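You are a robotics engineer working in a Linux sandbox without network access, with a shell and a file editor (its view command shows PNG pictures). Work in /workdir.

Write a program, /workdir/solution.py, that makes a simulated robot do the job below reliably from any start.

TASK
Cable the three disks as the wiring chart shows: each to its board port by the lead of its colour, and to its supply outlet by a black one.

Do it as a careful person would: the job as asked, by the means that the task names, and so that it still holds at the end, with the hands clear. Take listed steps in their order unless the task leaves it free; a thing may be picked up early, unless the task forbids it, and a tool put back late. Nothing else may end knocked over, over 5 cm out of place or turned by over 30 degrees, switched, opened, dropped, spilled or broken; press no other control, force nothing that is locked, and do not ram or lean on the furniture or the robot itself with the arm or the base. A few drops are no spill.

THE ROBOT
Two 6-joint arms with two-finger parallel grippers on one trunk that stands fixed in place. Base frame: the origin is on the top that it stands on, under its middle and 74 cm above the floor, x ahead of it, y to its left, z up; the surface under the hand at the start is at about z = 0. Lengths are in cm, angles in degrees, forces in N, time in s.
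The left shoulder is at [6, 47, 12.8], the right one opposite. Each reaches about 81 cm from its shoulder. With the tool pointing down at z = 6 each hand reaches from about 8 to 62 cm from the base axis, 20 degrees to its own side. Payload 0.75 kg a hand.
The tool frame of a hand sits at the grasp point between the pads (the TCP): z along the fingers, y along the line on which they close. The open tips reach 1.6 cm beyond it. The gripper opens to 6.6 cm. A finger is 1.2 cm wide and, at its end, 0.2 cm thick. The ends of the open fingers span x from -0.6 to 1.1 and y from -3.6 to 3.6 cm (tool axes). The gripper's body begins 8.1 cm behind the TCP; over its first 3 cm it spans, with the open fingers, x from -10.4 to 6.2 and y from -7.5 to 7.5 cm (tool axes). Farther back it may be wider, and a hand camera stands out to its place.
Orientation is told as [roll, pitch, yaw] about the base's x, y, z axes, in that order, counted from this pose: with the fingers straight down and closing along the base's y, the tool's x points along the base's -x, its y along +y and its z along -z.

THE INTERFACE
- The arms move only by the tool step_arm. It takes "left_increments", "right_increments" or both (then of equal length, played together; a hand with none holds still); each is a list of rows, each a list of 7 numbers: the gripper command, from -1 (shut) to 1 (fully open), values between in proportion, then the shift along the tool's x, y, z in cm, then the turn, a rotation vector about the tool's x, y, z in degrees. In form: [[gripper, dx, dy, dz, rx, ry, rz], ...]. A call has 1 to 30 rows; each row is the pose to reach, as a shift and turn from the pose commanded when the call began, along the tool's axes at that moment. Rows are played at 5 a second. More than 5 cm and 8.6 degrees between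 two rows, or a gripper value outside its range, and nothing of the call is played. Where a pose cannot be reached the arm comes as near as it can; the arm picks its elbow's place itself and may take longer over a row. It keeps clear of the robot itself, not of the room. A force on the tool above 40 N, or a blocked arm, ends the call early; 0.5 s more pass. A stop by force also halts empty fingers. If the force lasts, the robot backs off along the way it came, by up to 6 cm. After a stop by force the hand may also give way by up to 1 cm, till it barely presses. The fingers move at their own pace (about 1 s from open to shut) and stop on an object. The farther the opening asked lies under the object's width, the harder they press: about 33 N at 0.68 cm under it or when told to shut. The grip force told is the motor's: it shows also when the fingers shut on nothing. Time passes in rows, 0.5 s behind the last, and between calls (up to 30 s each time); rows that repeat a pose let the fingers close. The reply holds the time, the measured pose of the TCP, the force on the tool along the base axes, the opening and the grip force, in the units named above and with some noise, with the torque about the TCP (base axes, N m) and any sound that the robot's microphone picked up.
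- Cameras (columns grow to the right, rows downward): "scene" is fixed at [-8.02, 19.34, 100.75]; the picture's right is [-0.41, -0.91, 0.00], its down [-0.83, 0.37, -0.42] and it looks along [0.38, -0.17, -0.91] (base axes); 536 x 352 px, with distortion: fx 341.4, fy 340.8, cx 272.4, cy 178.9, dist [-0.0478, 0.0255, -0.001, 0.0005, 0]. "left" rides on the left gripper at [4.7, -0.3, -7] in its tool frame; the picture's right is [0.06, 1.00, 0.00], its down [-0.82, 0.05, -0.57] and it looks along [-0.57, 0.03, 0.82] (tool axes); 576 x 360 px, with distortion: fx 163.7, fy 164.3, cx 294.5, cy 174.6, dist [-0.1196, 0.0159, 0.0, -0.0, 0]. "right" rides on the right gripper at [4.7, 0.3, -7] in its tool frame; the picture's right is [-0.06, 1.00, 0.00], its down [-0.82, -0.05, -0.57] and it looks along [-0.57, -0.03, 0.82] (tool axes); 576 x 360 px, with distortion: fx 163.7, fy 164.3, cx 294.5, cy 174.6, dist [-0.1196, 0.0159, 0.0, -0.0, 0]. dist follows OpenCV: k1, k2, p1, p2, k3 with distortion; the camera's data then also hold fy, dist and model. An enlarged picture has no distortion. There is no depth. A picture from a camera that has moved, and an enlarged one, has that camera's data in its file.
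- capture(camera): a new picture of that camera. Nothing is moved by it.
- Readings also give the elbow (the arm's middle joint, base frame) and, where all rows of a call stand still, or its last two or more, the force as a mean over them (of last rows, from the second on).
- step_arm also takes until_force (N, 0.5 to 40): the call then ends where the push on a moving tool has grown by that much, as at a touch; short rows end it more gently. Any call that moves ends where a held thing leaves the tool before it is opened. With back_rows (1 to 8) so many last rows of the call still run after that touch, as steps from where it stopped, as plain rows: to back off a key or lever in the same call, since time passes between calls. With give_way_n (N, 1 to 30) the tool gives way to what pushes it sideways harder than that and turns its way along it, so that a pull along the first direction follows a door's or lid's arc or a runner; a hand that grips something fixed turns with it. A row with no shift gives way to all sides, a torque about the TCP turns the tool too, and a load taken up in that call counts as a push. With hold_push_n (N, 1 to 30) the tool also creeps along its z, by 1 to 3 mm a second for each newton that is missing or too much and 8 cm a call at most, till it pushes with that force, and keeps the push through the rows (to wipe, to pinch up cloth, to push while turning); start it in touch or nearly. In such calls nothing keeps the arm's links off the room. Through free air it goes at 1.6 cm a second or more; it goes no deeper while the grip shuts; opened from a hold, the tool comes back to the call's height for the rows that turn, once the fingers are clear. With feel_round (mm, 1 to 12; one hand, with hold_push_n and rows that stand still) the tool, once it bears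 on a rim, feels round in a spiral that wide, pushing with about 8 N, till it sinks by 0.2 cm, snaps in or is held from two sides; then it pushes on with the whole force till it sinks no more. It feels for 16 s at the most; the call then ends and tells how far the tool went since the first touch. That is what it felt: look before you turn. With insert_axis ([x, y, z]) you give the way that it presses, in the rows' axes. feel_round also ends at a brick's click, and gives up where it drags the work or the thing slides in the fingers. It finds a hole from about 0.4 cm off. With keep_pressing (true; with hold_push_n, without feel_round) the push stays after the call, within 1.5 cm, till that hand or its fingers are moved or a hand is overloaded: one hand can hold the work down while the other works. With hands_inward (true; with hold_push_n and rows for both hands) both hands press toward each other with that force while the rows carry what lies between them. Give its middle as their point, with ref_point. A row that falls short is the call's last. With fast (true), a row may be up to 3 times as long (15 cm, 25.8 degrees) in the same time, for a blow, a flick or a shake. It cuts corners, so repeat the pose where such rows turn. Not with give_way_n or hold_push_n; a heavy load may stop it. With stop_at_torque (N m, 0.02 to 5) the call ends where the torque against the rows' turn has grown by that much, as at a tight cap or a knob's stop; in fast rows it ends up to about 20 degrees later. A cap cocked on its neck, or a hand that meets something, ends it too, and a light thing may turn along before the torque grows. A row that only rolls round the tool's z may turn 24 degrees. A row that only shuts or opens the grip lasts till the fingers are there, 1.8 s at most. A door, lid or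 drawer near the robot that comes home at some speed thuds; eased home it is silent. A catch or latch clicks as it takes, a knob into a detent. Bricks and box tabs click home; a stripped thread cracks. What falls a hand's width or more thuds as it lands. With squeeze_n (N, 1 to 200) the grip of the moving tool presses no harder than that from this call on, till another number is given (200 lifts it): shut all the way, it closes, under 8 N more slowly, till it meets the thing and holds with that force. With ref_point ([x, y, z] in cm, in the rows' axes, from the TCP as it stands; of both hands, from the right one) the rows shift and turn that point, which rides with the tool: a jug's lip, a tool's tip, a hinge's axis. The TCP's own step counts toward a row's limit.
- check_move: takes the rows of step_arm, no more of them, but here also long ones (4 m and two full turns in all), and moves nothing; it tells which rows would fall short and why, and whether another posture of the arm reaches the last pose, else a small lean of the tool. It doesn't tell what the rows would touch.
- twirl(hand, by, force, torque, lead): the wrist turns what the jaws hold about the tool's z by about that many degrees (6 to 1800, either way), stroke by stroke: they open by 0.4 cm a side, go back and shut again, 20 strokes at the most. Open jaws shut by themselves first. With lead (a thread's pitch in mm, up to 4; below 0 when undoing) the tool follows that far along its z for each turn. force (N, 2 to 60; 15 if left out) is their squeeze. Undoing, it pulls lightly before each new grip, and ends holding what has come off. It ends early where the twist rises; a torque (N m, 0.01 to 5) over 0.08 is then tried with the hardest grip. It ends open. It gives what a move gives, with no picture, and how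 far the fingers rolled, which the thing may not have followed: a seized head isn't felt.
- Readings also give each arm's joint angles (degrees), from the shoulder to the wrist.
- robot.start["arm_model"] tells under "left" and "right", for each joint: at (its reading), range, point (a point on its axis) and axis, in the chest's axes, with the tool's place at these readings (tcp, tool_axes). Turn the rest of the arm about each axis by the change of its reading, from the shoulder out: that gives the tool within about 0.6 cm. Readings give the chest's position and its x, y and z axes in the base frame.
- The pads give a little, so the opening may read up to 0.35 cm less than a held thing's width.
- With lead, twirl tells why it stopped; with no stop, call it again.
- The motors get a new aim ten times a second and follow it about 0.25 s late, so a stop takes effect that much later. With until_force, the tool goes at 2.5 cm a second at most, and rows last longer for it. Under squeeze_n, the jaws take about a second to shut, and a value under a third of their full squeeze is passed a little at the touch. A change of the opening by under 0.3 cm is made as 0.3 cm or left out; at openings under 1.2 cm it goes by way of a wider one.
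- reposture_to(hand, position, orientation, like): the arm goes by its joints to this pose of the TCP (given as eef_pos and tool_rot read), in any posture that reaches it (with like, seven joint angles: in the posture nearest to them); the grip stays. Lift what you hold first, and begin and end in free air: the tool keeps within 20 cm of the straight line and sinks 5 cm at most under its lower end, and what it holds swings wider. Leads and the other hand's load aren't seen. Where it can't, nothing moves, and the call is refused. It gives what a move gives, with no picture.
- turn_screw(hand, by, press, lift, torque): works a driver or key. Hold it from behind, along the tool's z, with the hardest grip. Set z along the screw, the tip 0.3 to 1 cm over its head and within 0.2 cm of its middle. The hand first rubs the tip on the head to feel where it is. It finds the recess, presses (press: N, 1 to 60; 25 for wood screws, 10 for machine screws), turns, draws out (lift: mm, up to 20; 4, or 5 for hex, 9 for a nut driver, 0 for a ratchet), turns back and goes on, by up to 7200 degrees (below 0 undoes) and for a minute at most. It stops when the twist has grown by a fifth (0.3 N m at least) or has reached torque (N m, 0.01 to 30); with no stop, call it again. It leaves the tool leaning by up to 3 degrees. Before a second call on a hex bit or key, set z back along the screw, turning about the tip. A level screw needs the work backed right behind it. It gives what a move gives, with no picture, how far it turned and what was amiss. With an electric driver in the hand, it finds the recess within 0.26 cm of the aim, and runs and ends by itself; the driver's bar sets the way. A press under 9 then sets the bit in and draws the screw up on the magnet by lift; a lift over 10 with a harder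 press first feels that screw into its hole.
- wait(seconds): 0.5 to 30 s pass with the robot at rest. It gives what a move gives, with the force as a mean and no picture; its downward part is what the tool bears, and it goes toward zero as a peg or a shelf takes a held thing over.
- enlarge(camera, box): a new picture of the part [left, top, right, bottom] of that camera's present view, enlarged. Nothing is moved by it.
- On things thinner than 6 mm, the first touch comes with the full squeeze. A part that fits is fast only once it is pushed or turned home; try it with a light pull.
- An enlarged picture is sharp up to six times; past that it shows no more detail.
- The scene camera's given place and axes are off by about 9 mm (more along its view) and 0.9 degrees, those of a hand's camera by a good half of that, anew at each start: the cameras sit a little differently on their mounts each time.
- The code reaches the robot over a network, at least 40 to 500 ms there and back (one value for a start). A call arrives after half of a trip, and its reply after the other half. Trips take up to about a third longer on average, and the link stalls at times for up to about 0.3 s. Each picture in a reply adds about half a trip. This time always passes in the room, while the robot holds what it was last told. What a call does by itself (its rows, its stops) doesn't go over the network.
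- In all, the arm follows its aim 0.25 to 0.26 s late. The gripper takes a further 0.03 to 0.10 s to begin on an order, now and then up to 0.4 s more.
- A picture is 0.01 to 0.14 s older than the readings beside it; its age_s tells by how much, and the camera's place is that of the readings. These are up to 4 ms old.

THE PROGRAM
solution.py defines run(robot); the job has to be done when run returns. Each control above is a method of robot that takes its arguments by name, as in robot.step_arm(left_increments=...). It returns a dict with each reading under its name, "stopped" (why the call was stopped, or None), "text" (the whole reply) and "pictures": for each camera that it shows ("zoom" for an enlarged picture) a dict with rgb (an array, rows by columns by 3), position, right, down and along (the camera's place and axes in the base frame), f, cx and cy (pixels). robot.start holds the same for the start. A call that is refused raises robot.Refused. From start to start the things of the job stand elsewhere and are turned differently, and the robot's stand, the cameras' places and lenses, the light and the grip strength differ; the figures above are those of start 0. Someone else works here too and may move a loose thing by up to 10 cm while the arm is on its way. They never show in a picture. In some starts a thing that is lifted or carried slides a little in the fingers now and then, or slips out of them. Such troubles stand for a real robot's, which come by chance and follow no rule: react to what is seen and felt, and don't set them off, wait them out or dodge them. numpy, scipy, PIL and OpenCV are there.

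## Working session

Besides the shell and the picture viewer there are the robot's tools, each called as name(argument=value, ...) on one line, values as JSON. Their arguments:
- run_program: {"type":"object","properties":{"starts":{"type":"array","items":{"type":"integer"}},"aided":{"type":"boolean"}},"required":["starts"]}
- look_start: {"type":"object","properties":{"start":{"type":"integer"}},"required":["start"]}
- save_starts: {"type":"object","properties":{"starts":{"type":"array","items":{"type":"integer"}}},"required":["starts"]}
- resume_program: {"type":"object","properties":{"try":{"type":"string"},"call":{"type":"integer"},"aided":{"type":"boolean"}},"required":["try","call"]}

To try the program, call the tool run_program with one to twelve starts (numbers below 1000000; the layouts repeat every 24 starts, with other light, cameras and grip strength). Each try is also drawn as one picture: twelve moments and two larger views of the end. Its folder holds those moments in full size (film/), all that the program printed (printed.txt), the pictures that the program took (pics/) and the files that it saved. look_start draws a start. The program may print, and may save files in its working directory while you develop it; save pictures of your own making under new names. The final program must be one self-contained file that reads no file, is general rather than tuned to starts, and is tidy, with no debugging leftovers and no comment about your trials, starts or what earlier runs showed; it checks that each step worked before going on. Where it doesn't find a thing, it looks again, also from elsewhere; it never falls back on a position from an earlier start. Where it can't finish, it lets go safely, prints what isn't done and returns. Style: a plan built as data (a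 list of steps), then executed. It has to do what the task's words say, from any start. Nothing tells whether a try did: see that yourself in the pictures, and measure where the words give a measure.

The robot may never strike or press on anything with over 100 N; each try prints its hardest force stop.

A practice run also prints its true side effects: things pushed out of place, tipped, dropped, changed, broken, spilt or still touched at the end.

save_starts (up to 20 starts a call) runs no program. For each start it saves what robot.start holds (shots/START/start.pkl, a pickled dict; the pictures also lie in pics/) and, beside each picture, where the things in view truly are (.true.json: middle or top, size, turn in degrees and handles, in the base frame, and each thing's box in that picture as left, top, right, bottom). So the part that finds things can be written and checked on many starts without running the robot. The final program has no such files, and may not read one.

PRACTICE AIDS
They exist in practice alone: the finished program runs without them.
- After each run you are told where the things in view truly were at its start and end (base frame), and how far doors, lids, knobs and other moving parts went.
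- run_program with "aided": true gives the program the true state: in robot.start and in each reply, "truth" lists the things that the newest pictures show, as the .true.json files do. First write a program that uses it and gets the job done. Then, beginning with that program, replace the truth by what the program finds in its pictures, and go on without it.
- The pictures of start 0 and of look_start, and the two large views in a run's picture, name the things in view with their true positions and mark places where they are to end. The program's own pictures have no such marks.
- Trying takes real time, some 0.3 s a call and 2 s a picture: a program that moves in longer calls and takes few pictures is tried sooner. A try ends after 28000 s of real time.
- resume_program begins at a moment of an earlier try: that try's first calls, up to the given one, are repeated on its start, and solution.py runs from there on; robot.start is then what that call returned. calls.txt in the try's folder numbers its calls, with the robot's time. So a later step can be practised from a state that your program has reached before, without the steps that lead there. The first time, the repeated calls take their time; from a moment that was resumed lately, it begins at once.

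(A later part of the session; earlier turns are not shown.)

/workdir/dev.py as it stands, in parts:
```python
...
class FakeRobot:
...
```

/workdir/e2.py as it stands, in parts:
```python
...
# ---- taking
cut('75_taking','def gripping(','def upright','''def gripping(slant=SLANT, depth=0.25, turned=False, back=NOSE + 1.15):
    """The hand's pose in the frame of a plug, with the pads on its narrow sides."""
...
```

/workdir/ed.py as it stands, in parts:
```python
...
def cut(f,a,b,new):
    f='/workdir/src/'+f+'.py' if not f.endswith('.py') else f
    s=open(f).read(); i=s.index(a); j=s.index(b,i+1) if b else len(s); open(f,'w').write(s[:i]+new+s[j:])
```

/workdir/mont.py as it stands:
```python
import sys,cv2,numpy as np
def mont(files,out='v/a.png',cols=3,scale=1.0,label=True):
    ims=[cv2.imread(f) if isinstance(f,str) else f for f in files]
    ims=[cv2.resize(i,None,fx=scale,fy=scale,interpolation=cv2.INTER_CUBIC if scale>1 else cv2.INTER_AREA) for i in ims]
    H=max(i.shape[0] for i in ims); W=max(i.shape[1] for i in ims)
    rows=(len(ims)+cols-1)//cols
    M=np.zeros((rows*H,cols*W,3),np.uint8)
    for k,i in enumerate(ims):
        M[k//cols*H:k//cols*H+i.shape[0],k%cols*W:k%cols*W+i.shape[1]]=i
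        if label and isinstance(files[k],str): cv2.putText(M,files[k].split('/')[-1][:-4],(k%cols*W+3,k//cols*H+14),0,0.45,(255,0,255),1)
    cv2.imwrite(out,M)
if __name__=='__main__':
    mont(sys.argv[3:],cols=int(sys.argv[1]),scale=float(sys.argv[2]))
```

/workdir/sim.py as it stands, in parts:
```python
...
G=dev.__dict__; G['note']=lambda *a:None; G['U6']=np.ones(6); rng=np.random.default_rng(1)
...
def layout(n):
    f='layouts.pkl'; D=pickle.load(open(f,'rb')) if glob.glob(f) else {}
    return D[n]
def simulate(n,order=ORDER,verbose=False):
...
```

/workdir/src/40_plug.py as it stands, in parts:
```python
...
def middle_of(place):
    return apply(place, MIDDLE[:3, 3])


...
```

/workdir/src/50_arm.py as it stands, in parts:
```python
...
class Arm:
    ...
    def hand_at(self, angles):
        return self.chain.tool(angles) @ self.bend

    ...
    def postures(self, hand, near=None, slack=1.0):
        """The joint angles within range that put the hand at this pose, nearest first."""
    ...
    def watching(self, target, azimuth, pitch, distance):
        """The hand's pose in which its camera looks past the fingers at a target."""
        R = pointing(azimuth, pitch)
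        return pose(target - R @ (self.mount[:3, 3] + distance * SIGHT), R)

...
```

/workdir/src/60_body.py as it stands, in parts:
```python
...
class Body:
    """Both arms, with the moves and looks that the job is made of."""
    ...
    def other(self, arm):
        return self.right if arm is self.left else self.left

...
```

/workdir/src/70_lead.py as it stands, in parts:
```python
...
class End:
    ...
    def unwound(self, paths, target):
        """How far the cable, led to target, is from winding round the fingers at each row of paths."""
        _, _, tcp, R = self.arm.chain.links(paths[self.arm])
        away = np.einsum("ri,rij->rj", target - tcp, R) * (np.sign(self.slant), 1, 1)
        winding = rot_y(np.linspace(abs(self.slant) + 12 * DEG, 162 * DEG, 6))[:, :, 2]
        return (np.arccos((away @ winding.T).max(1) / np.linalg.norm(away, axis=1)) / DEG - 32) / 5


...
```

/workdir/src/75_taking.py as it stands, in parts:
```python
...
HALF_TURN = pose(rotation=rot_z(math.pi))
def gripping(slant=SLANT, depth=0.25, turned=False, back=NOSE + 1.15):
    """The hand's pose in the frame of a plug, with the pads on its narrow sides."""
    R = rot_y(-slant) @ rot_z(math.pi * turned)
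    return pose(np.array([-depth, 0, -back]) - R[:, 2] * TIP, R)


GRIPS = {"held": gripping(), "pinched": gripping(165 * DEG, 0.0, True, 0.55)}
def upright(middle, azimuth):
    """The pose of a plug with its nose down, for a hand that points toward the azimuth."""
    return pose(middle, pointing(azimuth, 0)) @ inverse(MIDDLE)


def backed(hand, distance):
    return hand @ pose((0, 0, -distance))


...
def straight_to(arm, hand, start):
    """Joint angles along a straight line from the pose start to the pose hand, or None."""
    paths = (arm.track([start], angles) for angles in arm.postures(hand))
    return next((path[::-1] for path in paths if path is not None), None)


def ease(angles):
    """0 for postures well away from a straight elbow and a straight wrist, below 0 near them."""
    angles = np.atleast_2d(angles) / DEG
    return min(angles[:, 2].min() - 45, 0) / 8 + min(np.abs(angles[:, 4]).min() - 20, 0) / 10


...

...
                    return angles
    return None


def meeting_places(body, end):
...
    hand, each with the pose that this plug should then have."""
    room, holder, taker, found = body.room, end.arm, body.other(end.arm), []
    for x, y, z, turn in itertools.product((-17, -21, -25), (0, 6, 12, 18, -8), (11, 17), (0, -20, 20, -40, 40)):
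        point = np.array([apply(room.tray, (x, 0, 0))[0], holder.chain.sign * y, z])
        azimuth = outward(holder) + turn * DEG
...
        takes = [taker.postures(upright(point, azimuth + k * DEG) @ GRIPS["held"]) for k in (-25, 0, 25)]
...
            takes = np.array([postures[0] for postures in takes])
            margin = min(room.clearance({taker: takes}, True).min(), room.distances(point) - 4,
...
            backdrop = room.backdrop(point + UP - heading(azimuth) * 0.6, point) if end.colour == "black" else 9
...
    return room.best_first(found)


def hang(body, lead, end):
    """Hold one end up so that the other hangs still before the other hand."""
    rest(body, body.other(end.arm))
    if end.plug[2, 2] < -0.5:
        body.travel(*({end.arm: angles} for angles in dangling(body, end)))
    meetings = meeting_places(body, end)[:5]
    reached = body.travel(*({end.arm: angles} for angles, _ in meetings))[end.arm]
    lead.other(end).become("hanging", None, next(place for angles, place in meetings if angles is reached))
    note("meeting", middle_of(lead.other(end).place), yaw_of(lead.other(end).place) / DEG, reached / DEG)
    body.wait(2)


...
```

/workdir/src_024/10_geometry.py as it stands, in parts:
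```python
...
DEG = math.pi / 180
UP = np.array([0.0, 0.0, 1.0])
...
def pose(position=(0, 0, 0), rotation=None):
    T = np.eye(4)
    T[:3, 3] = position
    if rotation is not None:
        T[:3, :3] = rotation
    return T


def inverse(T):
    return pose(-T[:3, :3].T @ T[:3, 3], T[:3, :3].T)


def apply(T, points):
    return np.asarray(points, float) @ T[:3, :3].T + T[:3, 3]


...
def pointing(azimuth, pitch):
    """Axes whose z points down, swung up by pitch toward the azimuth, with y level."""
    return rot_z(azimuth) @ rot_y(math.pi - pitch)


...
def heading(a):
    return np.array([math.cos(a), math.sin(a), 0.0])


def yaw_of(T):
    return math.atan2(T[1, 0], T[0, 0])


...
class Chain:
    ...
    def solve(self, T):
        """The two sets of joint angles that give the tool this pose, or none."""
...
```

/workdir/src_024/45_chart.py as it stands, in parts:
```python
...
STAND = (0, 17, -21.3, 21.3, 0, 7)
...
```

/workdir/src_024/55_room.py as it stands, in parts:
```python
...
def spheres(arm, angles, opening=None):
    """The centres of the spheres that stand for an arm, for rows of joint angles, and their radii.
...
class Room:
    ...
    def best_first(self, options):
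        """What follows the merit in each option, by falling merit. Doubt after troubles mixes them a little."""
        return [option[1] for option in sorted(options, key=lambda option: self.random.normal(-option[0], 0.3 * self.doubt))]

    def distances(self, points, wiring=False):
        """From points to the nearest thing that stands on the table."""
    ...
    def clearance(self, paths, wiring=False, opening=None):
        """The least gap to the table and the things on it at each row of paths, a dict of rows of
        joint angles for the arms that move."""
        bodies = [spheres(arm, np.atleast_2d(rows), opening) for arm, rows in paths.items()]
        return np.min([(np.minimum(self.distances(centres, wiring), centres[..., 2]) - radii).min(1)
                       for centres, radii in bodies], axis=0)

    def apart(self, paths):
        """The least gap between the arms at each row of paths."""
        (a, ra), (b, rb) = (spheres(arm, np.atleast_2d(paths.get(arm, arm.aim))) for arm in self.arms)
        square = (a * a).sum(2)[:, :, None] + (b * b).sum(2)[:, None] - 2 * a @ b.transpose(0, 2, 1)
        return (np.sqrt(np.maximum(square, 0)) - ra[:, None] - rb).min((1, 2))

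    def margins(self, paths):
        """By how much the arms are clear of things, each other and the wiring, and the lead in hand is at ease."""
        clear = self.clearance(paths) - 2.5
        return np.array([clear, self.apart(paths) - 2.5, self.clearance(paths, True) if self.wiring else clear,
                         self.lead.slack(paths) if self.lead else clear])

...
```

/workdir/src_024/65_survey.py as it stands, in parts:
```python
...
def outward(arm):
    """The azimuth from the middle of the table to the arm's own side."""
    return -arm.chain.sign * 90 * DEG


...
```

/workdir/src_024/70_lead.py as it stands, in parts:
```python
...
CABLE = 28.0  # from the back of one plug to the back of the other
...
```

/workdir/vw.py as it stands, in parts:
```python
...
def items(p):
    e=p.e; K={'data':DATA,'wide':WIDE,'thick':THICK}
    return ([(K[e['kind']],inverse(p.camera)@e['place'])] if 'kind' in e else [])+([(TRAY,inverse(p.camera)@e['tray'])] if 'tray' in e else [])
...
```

```bash
cd /workdir && export OMP_NUM_THREADS=1 && cat ed.py && grep -n "def meeting_places" -A 22 src/75_taking.py | head -30 && cat > e3.py <<'E'
from ed import *
cut('75_taking','def meeting_places','def hang(','''def holding_up(end, point, azimuth):
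    """Joint angles in which a hand holds its plug nose up, so that the other one hangs at a point and faces the azimuth."""
    for tilt in np.array([30, 5, -20, 50, -45]) * DEG:
        top = pose(point + UP * (CABLE + 1.1 + 4.5 * math.cos(tilt)) - heading(azimuth) * 8.8 * math.sin(tilt),
                   pointing(azimuth, tilt - math.pi))
        for way in (top, top @ HALF_TURN):
            for angles in end.arm.postures(way @ inverse(end.place)):
                if end.unwound({end.arm: angles[None]}, point)[0] > 0:
                    return angles
    return None


def meeting_places(body, end):
    """Joint angles, best first, in which a hand lets the other end of its lead hang before the other
    hand, each with the pose that this plug should then have."""
    room, holder, taker, found = body.room, end.arm, body.other(end.arm), []
    for x, y, z, turn in itertools.product((-17, -21, -25), (0, 6, 12, 18, -8), (11, 17), (0, -20, 20, -40, 40)):
        point = np.array([apply(room.tray, (x, 0, 0))[0], holder.chain.sign * y, z])
        azimuth = outward(holder) + turn * DEG
        holds = holding_up(end, point, azimuth)
        takes = [taker.postures(upright(point, azimuth + k * DEG) @ GRIPS["held"]) for k in (-25, 0, 25)]
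        if holds is not None and all(takes):
            takes = np.array([postures[0] for postures in takes])
            margin = min(room.clearance({taker: takes}, True).min(), room.distances(point) - 4,
                         room.apart({holder: holds, taker: takes}).min() - 3)
            backdrop = room.backdrop(point + UP - heading(azimuth) * 0.6, point) if end.colour == "black" else 9
            merit = ease(takes) + ease(holds) + min(margin, 4) + min(backdrop, 9) / 3
            found.append((merit - abs(turn) / 40 - abs(y - 6) / 30 - z / 15, (holds, upright(point, azimuth))))
    return room.best_first(found)


''')
E
python3 e3.py && cat > t12.py <<'E'
import sys; N=eval(sys.argv[1]); sys.argv=['x']
from sim import *
import sim
_m=G['meeting_places']; _f=G['find_hanging']
def mp(body,end):
    r=_m(body,end); print('  meetings',len(r),end.state,end.arm.side,round(end.slant/DEG),*( [(r[0][0]/DEG).round(),middle_of(r[0][1]).round(),round(yaw_of(r[0][1])/DEG),(end.arm.hand_at(r[0][0])@end.place)[:3,2].round(2)] if r else [])); return r
def fh(body,end,arm):
    try: return _f(body,end,arm)
    except Trouble:
        middle, azimuth = middle_of(end.place), yaw_of(end.place) + math.pi
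        for turn, pitch in itertools.product(range(-60, 61, 20), (12, 25, 38)):
            hand = arm.watching(middle, azimuth + turn * DEG, pitch * DEG, 23)
            print(turn,pitch,[((q/DEG).round(),body.room.margins({arm:q[None]})[:,0].round(1)) for q in arm.postures(hand)])
        raise
G['meeting_places']=mp; G['find_hanging']=fh
for n in N: simulate(n,verbose=True)
E
timeout 550 python3 t12.py "(5,9,16)"
```

```text
def sub(f,a,b):
    f='/workdir/src/'+f+'.py' if not f.endswith('.py') else f
    s=open(f).read(); assert s.count(a)>=1,(f,a); open(f,'w').write(s.replace(a,b))
def cut(f,a,b,new):
    f='/workdir/src/'+f+'.py' if not f.endswith('.py') else f
    s=open(f).read(); i=s.index(a); j=s.index(b,i+1) if b else len(s); open(f,'w').write(s[:i]+new+s[j:])
150:def meeting_places(body, end):
151-    """Joint angles, best first, in which a hand holds its plug nose up so that the other one hangs
152-    before the other hand, each with the pose that this plug should then have."""
153-    room, holder, taker, found = body.room, end.arm, body.other(end.arm), []
154-    for x, y, z, turn in itertools.product((-17, -21, -25), (0, 6, 12, 18, -8), (11, 17), (0, -20, 20, -40, 40)):
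155-        point = np.array([apply(room.tray, (x, 0, 0))[0], holder.chain.sign * y, z])
156-        azimuth = outward(holder) + turn * DEG
157-        top = pose(point + UP * (CABLE + LENGTH + 2) - heading(azimuth) * 4.4, pointing(azimuth, -150 * DEG))
158-        holds = [angles for way in (top, top @ HALF_TURN)[:1 + (end.state == "pinched")]
159-                 for angles in holder.postures(way @ inverse(end.place))]
160-        takes = [taker.postures(upright(point, azimuth + k * DEG) @ GRIPS["held"]) for k in (-25, 0, 25)]
161-        if holds and all(takes):
162-            takes = np.array([postures[0] for postures in takes])
163-            margin = min(room.clearance({taker: takes}, True).min(), room.distances(point) - 4,
164-                         room.apart({holder: holds[0], taker: takes}).min() - 3)
165-            backdrop = room.backdrop(point + UP - heading(azimuth) * 0.6, point) if end.colour == "black" else 9
166-            merit = ease(takes) + ease(holds[0]) + min(margin, 4) + min(backdrop, 9) / 3
167-            found.append((merit - abs(turn) / 40 - abs(y - 6) / 30 - z / 15, (holds[0], upright(point, azimuth))))
168-    return room.best_first(found)
169-
170-
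171-def hang(body, lead, end):
172-    """Hold one end up so that the other hangs still before the other hand."""
  meetings 98 held left 50 [ 95.  19.  47. 171. -34.   9.] [  2. -12.  17.] -90 [-0.   -0.77  0.64]
  meetings 72 pinched left -165 [95. 16. 45. -6. 58.  6.] [  2. -18.  11.] -90 [0.   0.71 0.71]
  meetings 98 held left 50 [ 95.  19.  47. 171. -34.   9.] [  2. -12.  17.] -90 [-0.   -0.77  0.64]
  meetings 100 lifted left -130 [95. 17. 53. -8. 41.  8.] [  2. -18.  11.] -90 [-0.    0.34  0.94]
  meetings 98 held right 50 [ 95.  31.  40. 171. -29.   9.] [ 2. 18. 11.] 90 [0.   0.77 0.64]
  meetings 98 held left 50 [ 95.  19.  47. 171. -34.   9.] [  2. -12.  17.] -90 [-0.   -0.77  0.64]
5 [23.01 -6.41] 43s rows 2722 singular 68
   yel2: pick-l0 take-r1 plug-l0 plug-r1
   bla2: pick-r1 hand-l1 take-r0 plug-r0 hand-r1 plug-r1
   blu3: pick-l1 take-r0[4s] plug-r0 plug-l1
   bla1: pick-l0 take-r1 let_-l0 take-l0[8s] plug-l0 plug-r1
   red1: pick-l0 take-r1[11s] plug-l0 plug-r1
   bla3: !!there is no way to fit it @plan_lead
  meetings 100 held left 50 [ 81.  11.  84. 150.  18.  31.] [ 13. -12.  11.] -90 [-0.   -0.5   0.87]
  meetings 100 held right 50 [ 99. -25. 112.  75. -30. 101.] [ 9. -8. 17.] 70 [0.17 0.47 0.87]
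  meetings 100 held left 50 [ 81.  11.  84. 150.  18.  31.] [ 13. -12.  11.] -90 [-0.   -0.5   0.87]
  meetings 103 held right 68 [  73.  -24.   98. -143.  -29.  -35.] [13. -8. 17.] 90 [0.   0.5  0.87]
  meetings 103 held left 68 [  82.   26.   49. -161.  -24.  -19.] [ 13. -18.  11.] -90 [-0.   -0.5   0.87]
9 [29.4 -0.8] 15s rows 1749 singular 49
   yel2: pick-l0 take-r1 plug-l0 plug-r1
   bla2: pick-r1 take-l0 plug-l0 plug-r1
   blu3: pick-l1 take-r0 plug-r0 plug-l1
   bla1: pick-r1 take-l0 !!there is no free way for the arm @take/find_in_reach/travel
   red1: pick-l0 take-r1 plug-l0 plug-r1
   bla3: !!there is no way to fit it @plan_lead
  meetings 100 lifted left 50 [ 72.   4.  93. 115.  41.  66.] [11. -6. 11.] -110 [-0.17 -0.47  0.87]
  meetings 75 pinched left -165 [ 79.  -3.  59.  10.  65. -10.] [11. -6. 17.] -90 [0.   0.71 0.71]
  meetings 75 pinched left -165 [ 77. -15.  71.  13.  65. -12.] [11.  0. 17.] -90 [0.   0.71 0.71]
  meetings 75 pinched left -165 [ 77. -15.  71.  13.  65. -12.] [11.  0. 17.] -90 [0.   0.71 0.71]
16 [ 28.24 -26.62] 11s rows 1904 singular 48
   yel2: pick-l0 take-r1 let_-l0 hand-l1 take-r0 plug-r0 hand-r1 plug-r1
   bla2: pick-r1 hand-l1 take-r0 plug-r0 hand-r1 plug-r1
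   blu3: !!there is no way to fit it @plan_lead
   bla1: pick-r1 hand-l1 take-r0 plug-r0 hand-r1 plug-r1
   red1: pick-r1 hand-l1 !!the right arm can't reach @hand_over/withdraw/glide
   bla3: !!there is no way to fit it @plan_lead
```

```bash
cd /workdir && ls shots; ls shots/3 shots/3/pics; python3 - <<'E'
import json,glob
for f in sorted(glob.glob('shots/3/pics/*.true.json')):
    d=json.load(open(f)); print(f)
    for t in (d if isinstance(d,list) else d.get('things',d)): print('  ',{k:v for k,v in t.items() if k!='box'} if isinstance(t,dict) else t)
E
cat dev.py; grep -l layouts.pkl *.py
```

```text
0
1
10
1000
11
12
123456
13
14
15
16
17
18
19
2
20
21
22
23
24
3
4
48
5
5016
6
7
77777
8
9
shots/3:
pics
start.pkl

shots/3/pics:
000_left.json
000_left.png
000_left.true.json
000_right.json
000_right.png
000_right.true.json
000_scene.json
000_scene.png
000_scene.true.json
shots/3/pics/000_left.true.json
   {'name': 'red data lead', 'centre': [17.9, 26.1, 0.2], 'corners': [[17.0, 18.4, 0.4], [21.7, 19.3, 0.4], [18.4, 32.4, 0.2], [15.2, 31.7, 0.2]], 'top_z': 0.5}
   {'name': 'red data plug', 'centre': [17.3, 16.6, 0.4], 'size': [0.8, 1.6, 3.0], 'yaw': 101.0, 'tilt': 90, 'foot_top_z': [0.0, 0.9]}
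   {'name': 'red data plug', 'centre': [22.0, 17.5, 0.4], 'size': [0.8, 1.6, 3.0], 'yaw': 101.0, 'tilt': 90, 'foot_top_z': [0.0, 0.9]}
   {'name': 'black power lead', 'centre': [17.2, -26.4, 0.3], 'corners': [[17.1, -32.6, 0.2], [20.3, -31.8, 0.2], [17.7, -18.6, 0.6], [13.1, -19.8, 0.4]], 'top_z': 0.6}
   {'name': 'black power plug', 'centre': [12.6, -18.0, 0.4], 'size': [0.8, 2.5, 3.0], 'yaw': -76.0, 'tilt': 90, 'foot_top_z': [0.0, 0.9]}
   {'name': 'black power plug', 'centre': [17.3, -16.9, 0.6], 'size': [1.1, 1.6, 3.0], 'yaw': -76.0, 'tilt': 90, 'foot_top_z': [0.0, 1.1]}
   {'name': 'yellow data lead', 'centre': [35.6, 22.7, 0.2], 'corners': [[37.2, 14.9, 0.4], [37.7, 28.4, 0.2], [34.5, 29.1, 0.2], [32.5, 15.8, 0.4]], 'top_z': 0.5}
   {'name': 'yellow data plug', 'centre': [32.1, 14.1, 0.4], 'size': [0.8, 1.6, 3.0], 'yaw': 84.0, 'tilt': 90, 'foot_top_z': [0.0, 0.9]}
   {'name': 'yellow data plug', 'centre': [36.8, 13.1, 0.4], 'size': [0.8, 1.6, 3.0], 'yaw': 75.0, 'tilt': 90, 'foot_top_z': [0.0, 0.9]}
   {'name': 'black power lead', 'centre': [33.0, -37.0, 0.3], 'corners': [[34.3, -43.1, 0.2], [35.9, -29.7, 0.6], [31.1, -29.4, 0.4], [31.0, -42.9, 0.2]], 'top_z': 0.6}
   {'name': 'black power plug', 'centre': [31.2, -27.6, 0.4], 'size': [0.8, 2.5, 3.0], 'yaw': -94.0, 'tilt': 90, 'foot_top_z': [0.0, 0.9]}
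   {'name': 'black power plug', 'centre': [36.0, -27.9, 0.6], 'size': [1.1, 1.6, 3.0], 'yaw': -94.0, 'tilt': 90, 'foot_top_z': [0.0, 1.1]}
   {'name': 'blue data lead', 'centre': [40.9, 27.7, 0.2], 'corners': [[38.6, 20.2, 0.4], [43.4, 20.3, 0.4], [42.5, 33.7, 0.2], [39.2, 33.7, 0.2]], 'top_z': 0.5}
   {'name': 'blue data plug', 'centre': [38.6, 18.4, 0.4], 'size': [0.8, 1.6, 3.0], 'yaw': 91.0, 'tilt': 90, 'foot_top_z': [0.0, 0.9]}
   {'name': 'blue data plug', 'centre': [43.4, 18.5, 0.4], 'size': [0.8, 1.6, 3.0], 'yaw': 91.0, 'tilt': 90, 'foot_top_z': [0.0, 0.9]}
   {'name': 'black power lead', 'centre': [44.2, -42.3, 0.3], 'corners': [[44.2, -48.5, 0.2], [47.4, -47.6, 0.2], [44.4, -34.5, 0.6], [39.8, -35.8, 0.4]], 'top_z': 0.6}
shots/3/pics/000_right.true.json
   {'name': 'red data lead', 'centre': [17.9, 26.1, 0.2], 'corners': [[17.0, 18.4, 0.4], [21.7, 19.3, 0.4], [18.4, 32.4, 0.2], [15.2, 31.7, 0.2]], 'top_z': 0.5}
   {'name': 'red data plug', 'centre': [17.3, 16.6, 0.4], 'size': [0.8, 1.6, 3.0], 'yaw': 101.0, 'tilt': 90, 'foot_top_z': [0.0, 0.9]}
   {'name': 'red data plug', 'centre': [22.0, 17.5, 0.4], 'size': [0.8, 1.6, 3.0], 'yaw': 101.0, 'tilt': 90, 'foot_top_z': [0.0, 0.9]}
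   {'name': 'black power lead', 'centre': [17.2, -26.4, 0.3], 'corners': [[17.1, -32.6, 0.2], [20.3, -31.8, 0.2], [17.7, -18.6, 0.6], [13.1, -19.8, 0.4]], 'top_z': 0.6}
   {'name': 'black power plug', 'centre': [12.6, -18.0, 0.4], 'size': [0.8, 2.5, 3.0], 'yaw': -76.0, 'tilt': 90, 'foot_top_z': [0.0, 0.9]}
   {'name': 'black power plug', 'centre': [17.3, -16.9, 0.6], 'size': [1.1, 1.6, 3.0], 'yaw': -76.0, 'tilt': 90, 'foot_top_z': [0.0, 1.1]}
   {'name': 'yellow data lead', 'centre': [35.6, 22.7, 0.2], 'corners': [[37.2, 14.9, 0.4], [37.7, 28.4, 0.2], [34.5, 29.1, 0.2], [32.5, 15.8, 0.4]], 'top_z': 0.5}
   {'name': 'yellow data plug', 'centre': [32.1, 14.1, 0.4], 'size': [0.8, 1.6, 3.0], 'yaw': 84.0, 'tilt': 90, 'foot_top_z': [0.0, 0.9]}
   {'name': 'yellow data plug', 'centre': [36.8, 13.1, 0.4], 'size': [0.8, 1.6, 3.0], 'yaw': 75.0, 'tilt': 90, 'foot_top_z': [0.0, 0.9]}
   {'name': 'black power lead', 'centre': [33.0, -37.0, 0.3], 'corners': [[34.3, -43.1, 0.2], [35.9, -29.7, 0.6], [31.1, -29.4, 0.4], [31.0, -42.9, 0.2]], 'top_z': 0.6}
   {'name': 'black power plug', 'centre': [31.2, -27.6, 0.4], 'size': [0.8, 2.5, 3.0], 'yaw': -94.0, 'tilt': 90, 'foot_top_z': [0.0, 0.9]}
   {'name': 'black power plug', 'centre': [36.0, -27.9, 0.6], 'size': [1.1, 1.6, 3.0], 'yaw': -94.0, 'tilt': 90, 'foot_top_z': [0.0, 1.1]}
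   {'name': 'blue data lead', 'centre': [40.9, 27.7, 0.2], 'corners': [[38.6, 20.2, 0.4], [43.4, 20.3, 0.4], [42.5, 33.7, 0.2], [39.2, 33.7, 0.2]], 'top_z': 0.5}
   {'name': 'blue data plug', 'centre': [38.6, 18.4, 0.4], 'size': [0.8, 1.6, 3.0], 'yaw': 91.0, 'tilt': 90, 'foot_top_z': [0.0, 0.9]}
   {'name': 'blue data plug', 'centre': [43.4, 18.5, 0.4], 'size': [0.8, 1.6, 3.0], 'yaw': 91.0, 'tilt': 90, 'foot_top_z': [0.0, 0.9]}
   {'name': 'black power lead', 'centre': [44.2, -42.3, 0.3], 'corners': [[44.2, -48.5, 0.2], [47.4, -47.6, 0.2], [44.4, -34.5, 0.6], [39.8, -35.8, 0.4]], 'top_z': 0.6}
shots/3/pics/000_scene.true.json
   {'name': 'red data lead', 'centre': [17.9, 26.1, 0.2], 'corners': [[17.0, 18.4, 0.4], [21.7, 19.3, 0.4], [18.4, 32.4, 0.2], [15.2, 31.7, 0.2]], 'top_z': 0.5}
   {'name': 'red data plug', 'centre': [17.3, 16.6, 0.4], 'size': [0.8, 1.6, 3.0], 'yaw': 101.0, 'tilt': 90, 'foot_top_z': [0.0, 0.9]}
   {'name': 'red data plug', 'centre': [22.0, 17.5, 0.4], 'size': [0.8, 1.6, 3.0], 'yaw': 101.0, 'tilt': 90, 'foot_top_z': [0.0, 0.9]}
   {'name': 'black power lead', 'centre': [17.2, -26.4, 0.3], 'corners': [[17.1, -32.6, 0.2], [20.3, -31.8, 0.2], [17.7, -18.6, 0.6], [13.1, -19.8, 0.4]], 'top_z': 0.6}
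   {'name': 'black power plug', 'centre': [12.6, -18.0, 0.4], 'size': [0.8, 2.5, 3.0], 'yaw': -76.0, 'tilt': 90, 'foot_top_z': [0.0, 0.9]}
   {'name': 'black power plug', 'centre': [17.3, -16.9, 0.6], 'size': [1.1, 1.6, 3.0], 'yaw': -76.0, 'tilt': 90, 'foot_top_z': [0.0, 1.1]}
   {'name': 'yellow data lead', 'centre': [35.6, 22.7, 0.2], 'corners': [[37.2, 14.9, 0.4], [37.7, 28.4, 0.2], [34.5, 29.1, 0.2], [32.5, 15.8, 0.4]], 'top_z': 0.5}
   {'name': 'yellow data plug', 'centre': [32.1, 14.1, 0.4], 'size': [0.8, 1.6, 3.0], 'yaw': 84.0, 'tilt': 90, 'foot_top_z': [0.0, 0.9]}
   {'name': 'yellow data plug', 'centre': [36.8, 13.1, 0.4], 'size': [0.8, 1.6, 3.0], 'yaw': 75.0, 'tilt': 90, 'foot_top_z': [0.0, 0.9]}
   {'name': 'black power lead', 'centre': [33.0, -37.0, 0.3], 'corners': [[34.3, -43.1, 0.2], [35.9, -29.7, 0.6], [31.1, -29.4, 0.4], [31.0, -42.9, 0.2]], 'top_z': 0.6}
   {'name': 'black power plug', 'centre': [31.2, -27.6, 0.4], 'size': [0.8, 2.5, 3.0], 'yaw': -94.0, 'tilt': 90, 'foot_top_z': [0.0, 0.9]}
   {'name': 'black power plug', 'centre': [36.0, -27.9, 0.6], 'size': [1.1, 1.6, 3.0], 'yaw': -94.0, 'tilt': 90, 'foot_top_z': [0.0, 1.1]}
   {'name': 'blue data lead', 'centre': [40.9, 27.7, 0.2], 'corners': [[38.6, 20.2, 0.4], [43.4, 20.3, 0.4], [42.5, 33.7, 0.2], [39.2, 33.7, 0.2]], 'top_z': 0.5}
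   {'name': 'blue data plug', 'centre': [38.6, 18.4, 0.4], 'size': [0.8, 1.6, 3.0], 'yaw': 91.0, 'tilt': 90, 'foot_top_z': [0.0, 0.9]}
   {'name': 'blue data plug', 'centre': [43.4, 18.5, 0.4], 'size': [0.8, 1.6, 3.0], 'yaw': 91.0, 'tilt': 90, 'foot_top_z': [0.0, 0.9]}
   {'name': 'black power lead', 'centre': [44.2, -42.3, 0.3], 'corners': [[44.2, -48.5, 0.2], [47.4, -47.6, 0.2], [44.4, -34.5, 0.6], [39.8, -35.8, 0.4]], 'top_z': 0.6}
import glob,pickle,json,sys,time
exec(''.join(open(f).read() for f in sorted(glob.glob('/workdir/src/[0-9][0-9]_*.py'))))
from mont import mont
np.set_printoptions(precision=2,suppress=True,linewidth=200)
def campose(c): return pose(c['position'],Rotation.from_matrix(np.array([c['right'],c['down'],c['along']]).T).as_matrix())
def readpose(o,side): return pose(o[side+'_eef_pos'],Rotation.from_euler('xyz',o[side+'_tool_rot'],degrees=True).as_matrix()@np.diag([-1.,1,-1]))
def loadpic(f):
    c=json.load(open(f[:-4]+'.json')); c['rgb']=cv2.imread(f)[...,::-1].copy(); return Picture(c,campose(c))
def overlay(pic,items,k=1.0,gamma=0.6):
    im=cv2.resize(((pic.rgb[...,::-1]/255.)**gamma*255).astype(np.uint8),None,fx=k,fy=k,interpolation=cv2.INTER_CUBIC)
    for j,(shape,place) in enumerate(items):
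        for u,v in ((shape.marks(pic,place,3)[1]+0.5)*k-0.5).round().astype(int): im[v,u]=[(255,0,255),(255,255,0),(0,255,0)][j%3]
    return im
class FakeRobot:
    def __init__(s,n): s.start=pickle.load(open(f'/workdir/shots/{n%24}/start.pkl','rb'))
def load_survey(d,n):
    o=pickle.load(open(d+'/survey.pkl','rb')); body=Body(FakeRobot(n)); body.room.tray=o['tray']; pics=[]
    for a in body.arms:
        m=o['arms'][a.side]; a.offsets,a.bend,a.mount,a.given_mount=m['offsets'],m['bend'],m['mount'],m['given']
    for e in o['log']:
        a=getattr(body,e['side']); p=Picture(e['data'],a.truly(e['reading'],e['joints'])@a.mount); p.tag=e['tag']; p.side=e['side']; p.e=e
        p.covered=np.unpackbits(e['covered'])[:p.covered.size].reshape(p.covered.shape); pics.append(p)
    return o,body,pics
def covshow(im,p):
    k=im.shape[0]/p.covered.shape[0]; c,_=cv2.findContours(p.covered.copy(),cv2.RETR_LIST,cv2.CHAIN_APPROX_SIMPLE); cv2.drawContours(im,[(x*k).astype(np.int32) for x in c],-1,(255,255,0),1); return im
def load_log(d,n,name='log.pkl'):
    o=pickle.load(open(d+'/'+name,'rb')); body=Body(FakeRobot(n)); body.room.tray=o['tray']; pics=[]
    for a in body.arms:
        m=o['arms'][a.side]; a.offsets,a.bend,a.mount,a.given_mount=m['offsets'],m['bend'],m['mount'],m['given']
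    for e in o['log']:
        p=Picture(e['data'],e['camera']); p.tag=e['tag']; p.side=e['side']; p.e=e
        p.covered=np.unpackbits(e['covered'])[:p.covered.size].reshape(p.covered.shape); pics.append(p)
    return o,body,pics
def lab(im,t): cv2.putText(im,str(t),(3,14),0,0.5,(255,0,255),1); return im
sim.py
t6.py
```

```bash
cd /workdir && export OMP_NUM_THREADS=1 && cat > t13.py <<'E'
import sys; sys.argv=['x']
from sim import *
for n in (16,):
    tray,chart,plugs=layout(n); print(tray[:3,3],yaw_of(tray)/DEG,chart[:3,3],yaw_of(chart)/DEG, STAND)
    for s,c,k,T in plugs: print(c,k,round(s,2),middle_of(T),apply(inverse(tray),middle_of(T)),round(math.atan2(T[1,2],T[0,2])/DEG))
E
python3 t13.py; python3 - <<'E'
import json
for n in range(24):
    d=json.load(open(f'/workdir/shots/{n}/pics/000_scene.true.json'))
    print(n,' '.join(f"{t['name'][:3]}({t['centre'][0]:.0f},{t['centre'][1]:.0f},{t['yaw']:.0f})" for t in d if 'plug' in t['name']))
E
```

```text
[ 28.24 -26.62  -0.  ] 7.87391627837034 [ 51.86 -33.67  -0.09] 0.7927235578444071 (0, 17, -21.3, 21.3, 0, 7)
red data 0.7 [17.1 -2.7  0.4] [-7.76 25.22  0.4 ] -62
red data 0.7 [21.4 -0.4  0.4] [-3.18 26.91  0.4 ] -62
black wide 0.7 [ 21.2 -50.    0.4] [-10.17 -22.2    0.4 ] 68
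black thick 0.7 [ 25.6 -51.8   0.6] [ -6.06 -24.59   0.6 ] 68
yellow data 0.7 [31.9 -4.3  0.4] [ 6.69 21.6   0.4 ] -102
yellow data 0.7 [36.6 -5.3  0.4] [11.2  19.97  0.4 ] -102
black wide 0.7 [ 31.5 -49.4   0.4] [  0.11 -23.02   0.4 ] 88
black thick 0.7 [ 36.3 -49.6   0.6] [  4.84 -23.87   0.6 ] 88
blue data 0.7 [51.4 -6.5  0.4] [25.7  16.75  0.4 ] -90
blue data 0.7 [56.2 -6.5  0.4] [30.45 16.1   0.4 ] -144Traceback (most recent call last):
  File "<stdin>", line 4, in <module>
  File "<stdin>", line 4, in <genexpr>
TypeError: string indices must be integers, not 'str'
```

View /workdir/shots/16/pics/000_scene.png

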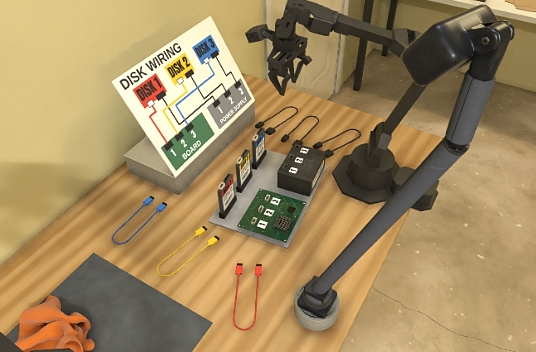

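```bash
cd /workdir && export OMP_NUM_THREADS=1 && cat > t13.py <<'E'
import sys; sys.argv=['x']
from sim import *
n=16
tray,chart,plugs=layout(n); body=Body(FakeRobot(n)); room=body.room; room.tray,room.chart=tray,chart
print([a.chain.shoulder for a in body.arms])
T=plugs[8][3]
for arm in body.arms:
  for slant,turned in ((35,True),(40,True),(46,False),(50,False),(50,True)):
    grip = gripping(slant * DEG, 0.4 - 0.07 - 0.52 * abs(math.cos(slant * DEG)), turned)
    qs=arm.chain.solve(T@grip@inverse(arm.bend))
    path=straight_to(arm, T @ grip, backed(T @ grip, 7))
    print(arm.side,slant,turned,[(q/DEG).round() for q in qs],path is not None)
    if path is not None:
        centres, radii = spheres(arm, path, 3.0); print('   ',(room.distances(centres, True) - radii).min(),(centres[..., 2] - radii).min())
E
python3 t13.py; python3 - <<'E'
import json
for n in range(24):
    d=json.load(open(f'/workdir/shots/{n}/pics/000_scene.true.json')); d=d['things'] if isinstance(d,dict) else d
    print(n,' '.join(f"{t['name'][:3]}({t['centre'][0]:.0f},{t['centre'][1]:.0f},{t['yaw']:.0f})" for t in d if 'plug' in t['name']))
E
```

```text
[array([ 6.01, 47.01, 12.79]), array([  6.01, -46.99,  12.79])]
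left 35 True [array([ 38.,  60.,  47.,  59.,  49., -84.]), array([  38.,   60.,   47., -121.,  -49.,   96.])] True
    6.033905202080471 0.08301353258489813
left 40 True [array([ 39.,  61.,  43.,  50.,  52., -75.]), array([  39.,   61.,   43., -130.,  -52.,  105.])] True
    5.995605988151154 0.090482855111569
left 46 False [array([ 40.,  63.,  37.,  40.,  56., 114.]), array([  40.,   63.,   37., -140.,  -56.,  -66.])] True
    5.95071666681138 0.09722696452279916
left 50 False [array([ 41.,  66.,  29.,  34.,  61., 120.]), array([  41.,   66.,   29., -146.,  -61.,  -60.])] False
left 50 True [array([ 41.,  68.,  24.,  33.,  63., -58.]), array([  41.,   68.,   24., -147.,  -63.,  122.])] False
right 35 True [] False
right 40 True [] False
right 46 False [] False
right 50 False [] False
right 50 True [] False
0 red(12,6,102) red(16,8,102) bla(12,-17,-86) bla(17,-17,-86) yel(28,20,71) yel(32,18,71) bla(30,-31,-66) bla(34,-29,-66) blu(39,22,96) blu(44,21,71)
1 red(24,21,113) red(29,21,89) bla(17,-32,-62) bla(21,-29,-62) yel(34,19,101) yel(38,21,84) bla(30,-28,-90) bla(35,-28,-92) blu(39,14,100) blu(43,15,101)
2 red(16,18,119) red(20,20,119) bla(19,-31,-70) bla(23,-30,-71) yel(32,17,86) yel(37,17,86) bla(31,-28,-102) bla(36,-29,-104) blu(40,19,78) blu(45,18,78)
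3 red(17,17,101) red(22,18,101) bla(13,-18,-76) bla(17,-17,-76) yel(32,14,84) yel(37,13,75) bla(31,-28,-94) bla(36,-28,-94) blu(39,18,91) blu(43,18,91)
4 red(18,9,85) red(23,8,85) bla(13,-16,-73) bla(18,-15,-73) yel(28,25,93) yel(33,26,73) bla(30,-24,-104) bla(35,-25,-104) blu(45,23,82) blu(50,22,82)
5 red(-2,9,124) red(2,12,124) bla(1,-20,-121) yel(20,20,95) yel(25,19,81) bla(20,-30,-100) bla(24,-31,-100) blu(30,18,94) blu(35,18,94) bla(32,-27,-98)
6 red(9,14,80) red(14,13,80) bla(14,-24,-66) bla(18,-22,-66) yel(30,22,82) yel(34,21,82) bla(31,-27,-85) bla(36,-26,-85) blu(43,24,114) blu(47,26,113)
7 red(15,12,107) red(20,13,107) bla(20,-32,-74) bla(24,-31,-74) yel(28,14,65) yel(33,12,65) bla(31,-36,-75) bla(36,-35,-75) blu(40,14,98) blu(45,15,84)
8 red(17,15,114) red(21,17,114) bla(19,-30,-87) bla(24,-30,-87) yel(31,18,98) yel(36,18,98) bla(31,-28,104) bla(36,-26,71) blu(51,12,60) blu(55,10,60)
9 red(12,19,107) red(16,20,107) bla(6,-9,-106) bla(10,-10,-107) yel(24,22,168) yel(28,21,104) bla(26,-24,-108) bla(30,-25,-108) blu(40,22,130) blu(44,25,171)
10 red(18,20,15) red(22,18,55) bla(10,-19,-105) bla(15,-21,-105) yel(30,18,106) yel(34,18,139) bla(24,-27,-95) bla(28,-28,-95) blu(49,10,108) blu(54,12,108)
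11 red(20,20,107) red(25,22,106) bla(20,-26,-83) bla(25,-25,-83) yel(31,24,-34) yel(36,24,67) bla(30,-24,-88) bla(35,-24,-88) blu(40,24,103) blu(44,24,-85)
12 red(22,19,-58) red(27,19,91) bla(23,-31,-109) bla(28,-32,-109) yel(32,19,105) yel(36,19,143) bla(31,-28,-90) bla(35,-28,-95) blu(42,14,108) blu(46,16,108)
13 red(19,17,125) red(23,20,125) bla(19,-32,-57) bla(23,-29,-61) yel(31,19,102) yel(35,21,83) bla(31,-31,-90) bla(36,-31,-89) blu(41,17,74) blu(46,16,74)
14 red(5,16,98) red(10,17,98) bla(11,-18,-114) bla(16,-20,-114) yel(22,21,93) yel(27,21,93) bla(26,-27,-89) bla(30,-27,-89) blu(33,26,90) blu(38,26,68)
15 red(19,26,89) red(23,24,97) bla(19,-23,-96) bla(24,-24,-96) yel(31,24,112) yel(35,25,112) bla(30,-23,-94) bla(35,-23,-94) blu(44,23,118) blu(48,25,118)
16 red(17,-3,118) red(21,-0,118) bla(21,-50,-112) bla(26,-52,-112) yel(32,-4,78) yel(37,-5,78) bla(32,-49,-92) bla(36,-50,-92) blu(51,-6,90) blu(56,-6,90)
17 red(17,15,76) red(22,14,76) bla(15,-30,-64) bla(19,-28,-64) yel(27,15,91) yel(31,15,91) bla(31,-35,-43) bla(35,-31,-47) blu(44,14,112) blu(48,16,112)
18 red(9,13,79) red(14,12,79) bla(9,-19,-119) bla(13,-22,-119) yel(30,19,95) yel(34,20,84) bla(30,-28,-117) bla(34,-30,-117) blu(40,18,85) blu(45,17,85)
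19 red(9,11,82) red(14,10,82) bla(9,-19,-105) bla(13,-21,-105) yel(30,19,114) yel(35,21,114) bla(30,-30,-96) bla(34,-31,-96) blu(39,19,91) blu(44,19,80)
20 red(18,21,92) red(22,21,92) bla(3,-17,-106) bla(8,-18,-106) yel(26,21,90) yel(31,21,90) bla(25,-24,-101) bla(29,-25,-101) blu(35,23,73) blu(40,21,73)
21 red(19,20,92) red(24,20,77) bla(21,-28,-89) bla(26,-28,-89) yel(30,15,103) yel(35,16,103) bla(31,-31,-104) bla(36,-32,-104) blu(42,7,60) blu(46,5,60)
22 red(16,20,63) red(21,18,63) bla(22,-28,-105) bla(26,-30,-105) yel(29,18,70) yel(34,18,78) bla(30,-29,-89) bla(35,-29,-89) blu(40,17,96) blu(44,18,96)
23 red(14,24,74) red(19,22,74) bla(11,-17,-61) bla(16,-14,-61) yel(28,25,85) yel(33,24,74) bla(30,-24,-92) bla(35,-24,-92) blu(39,25,88) blu(43,24,74)
```

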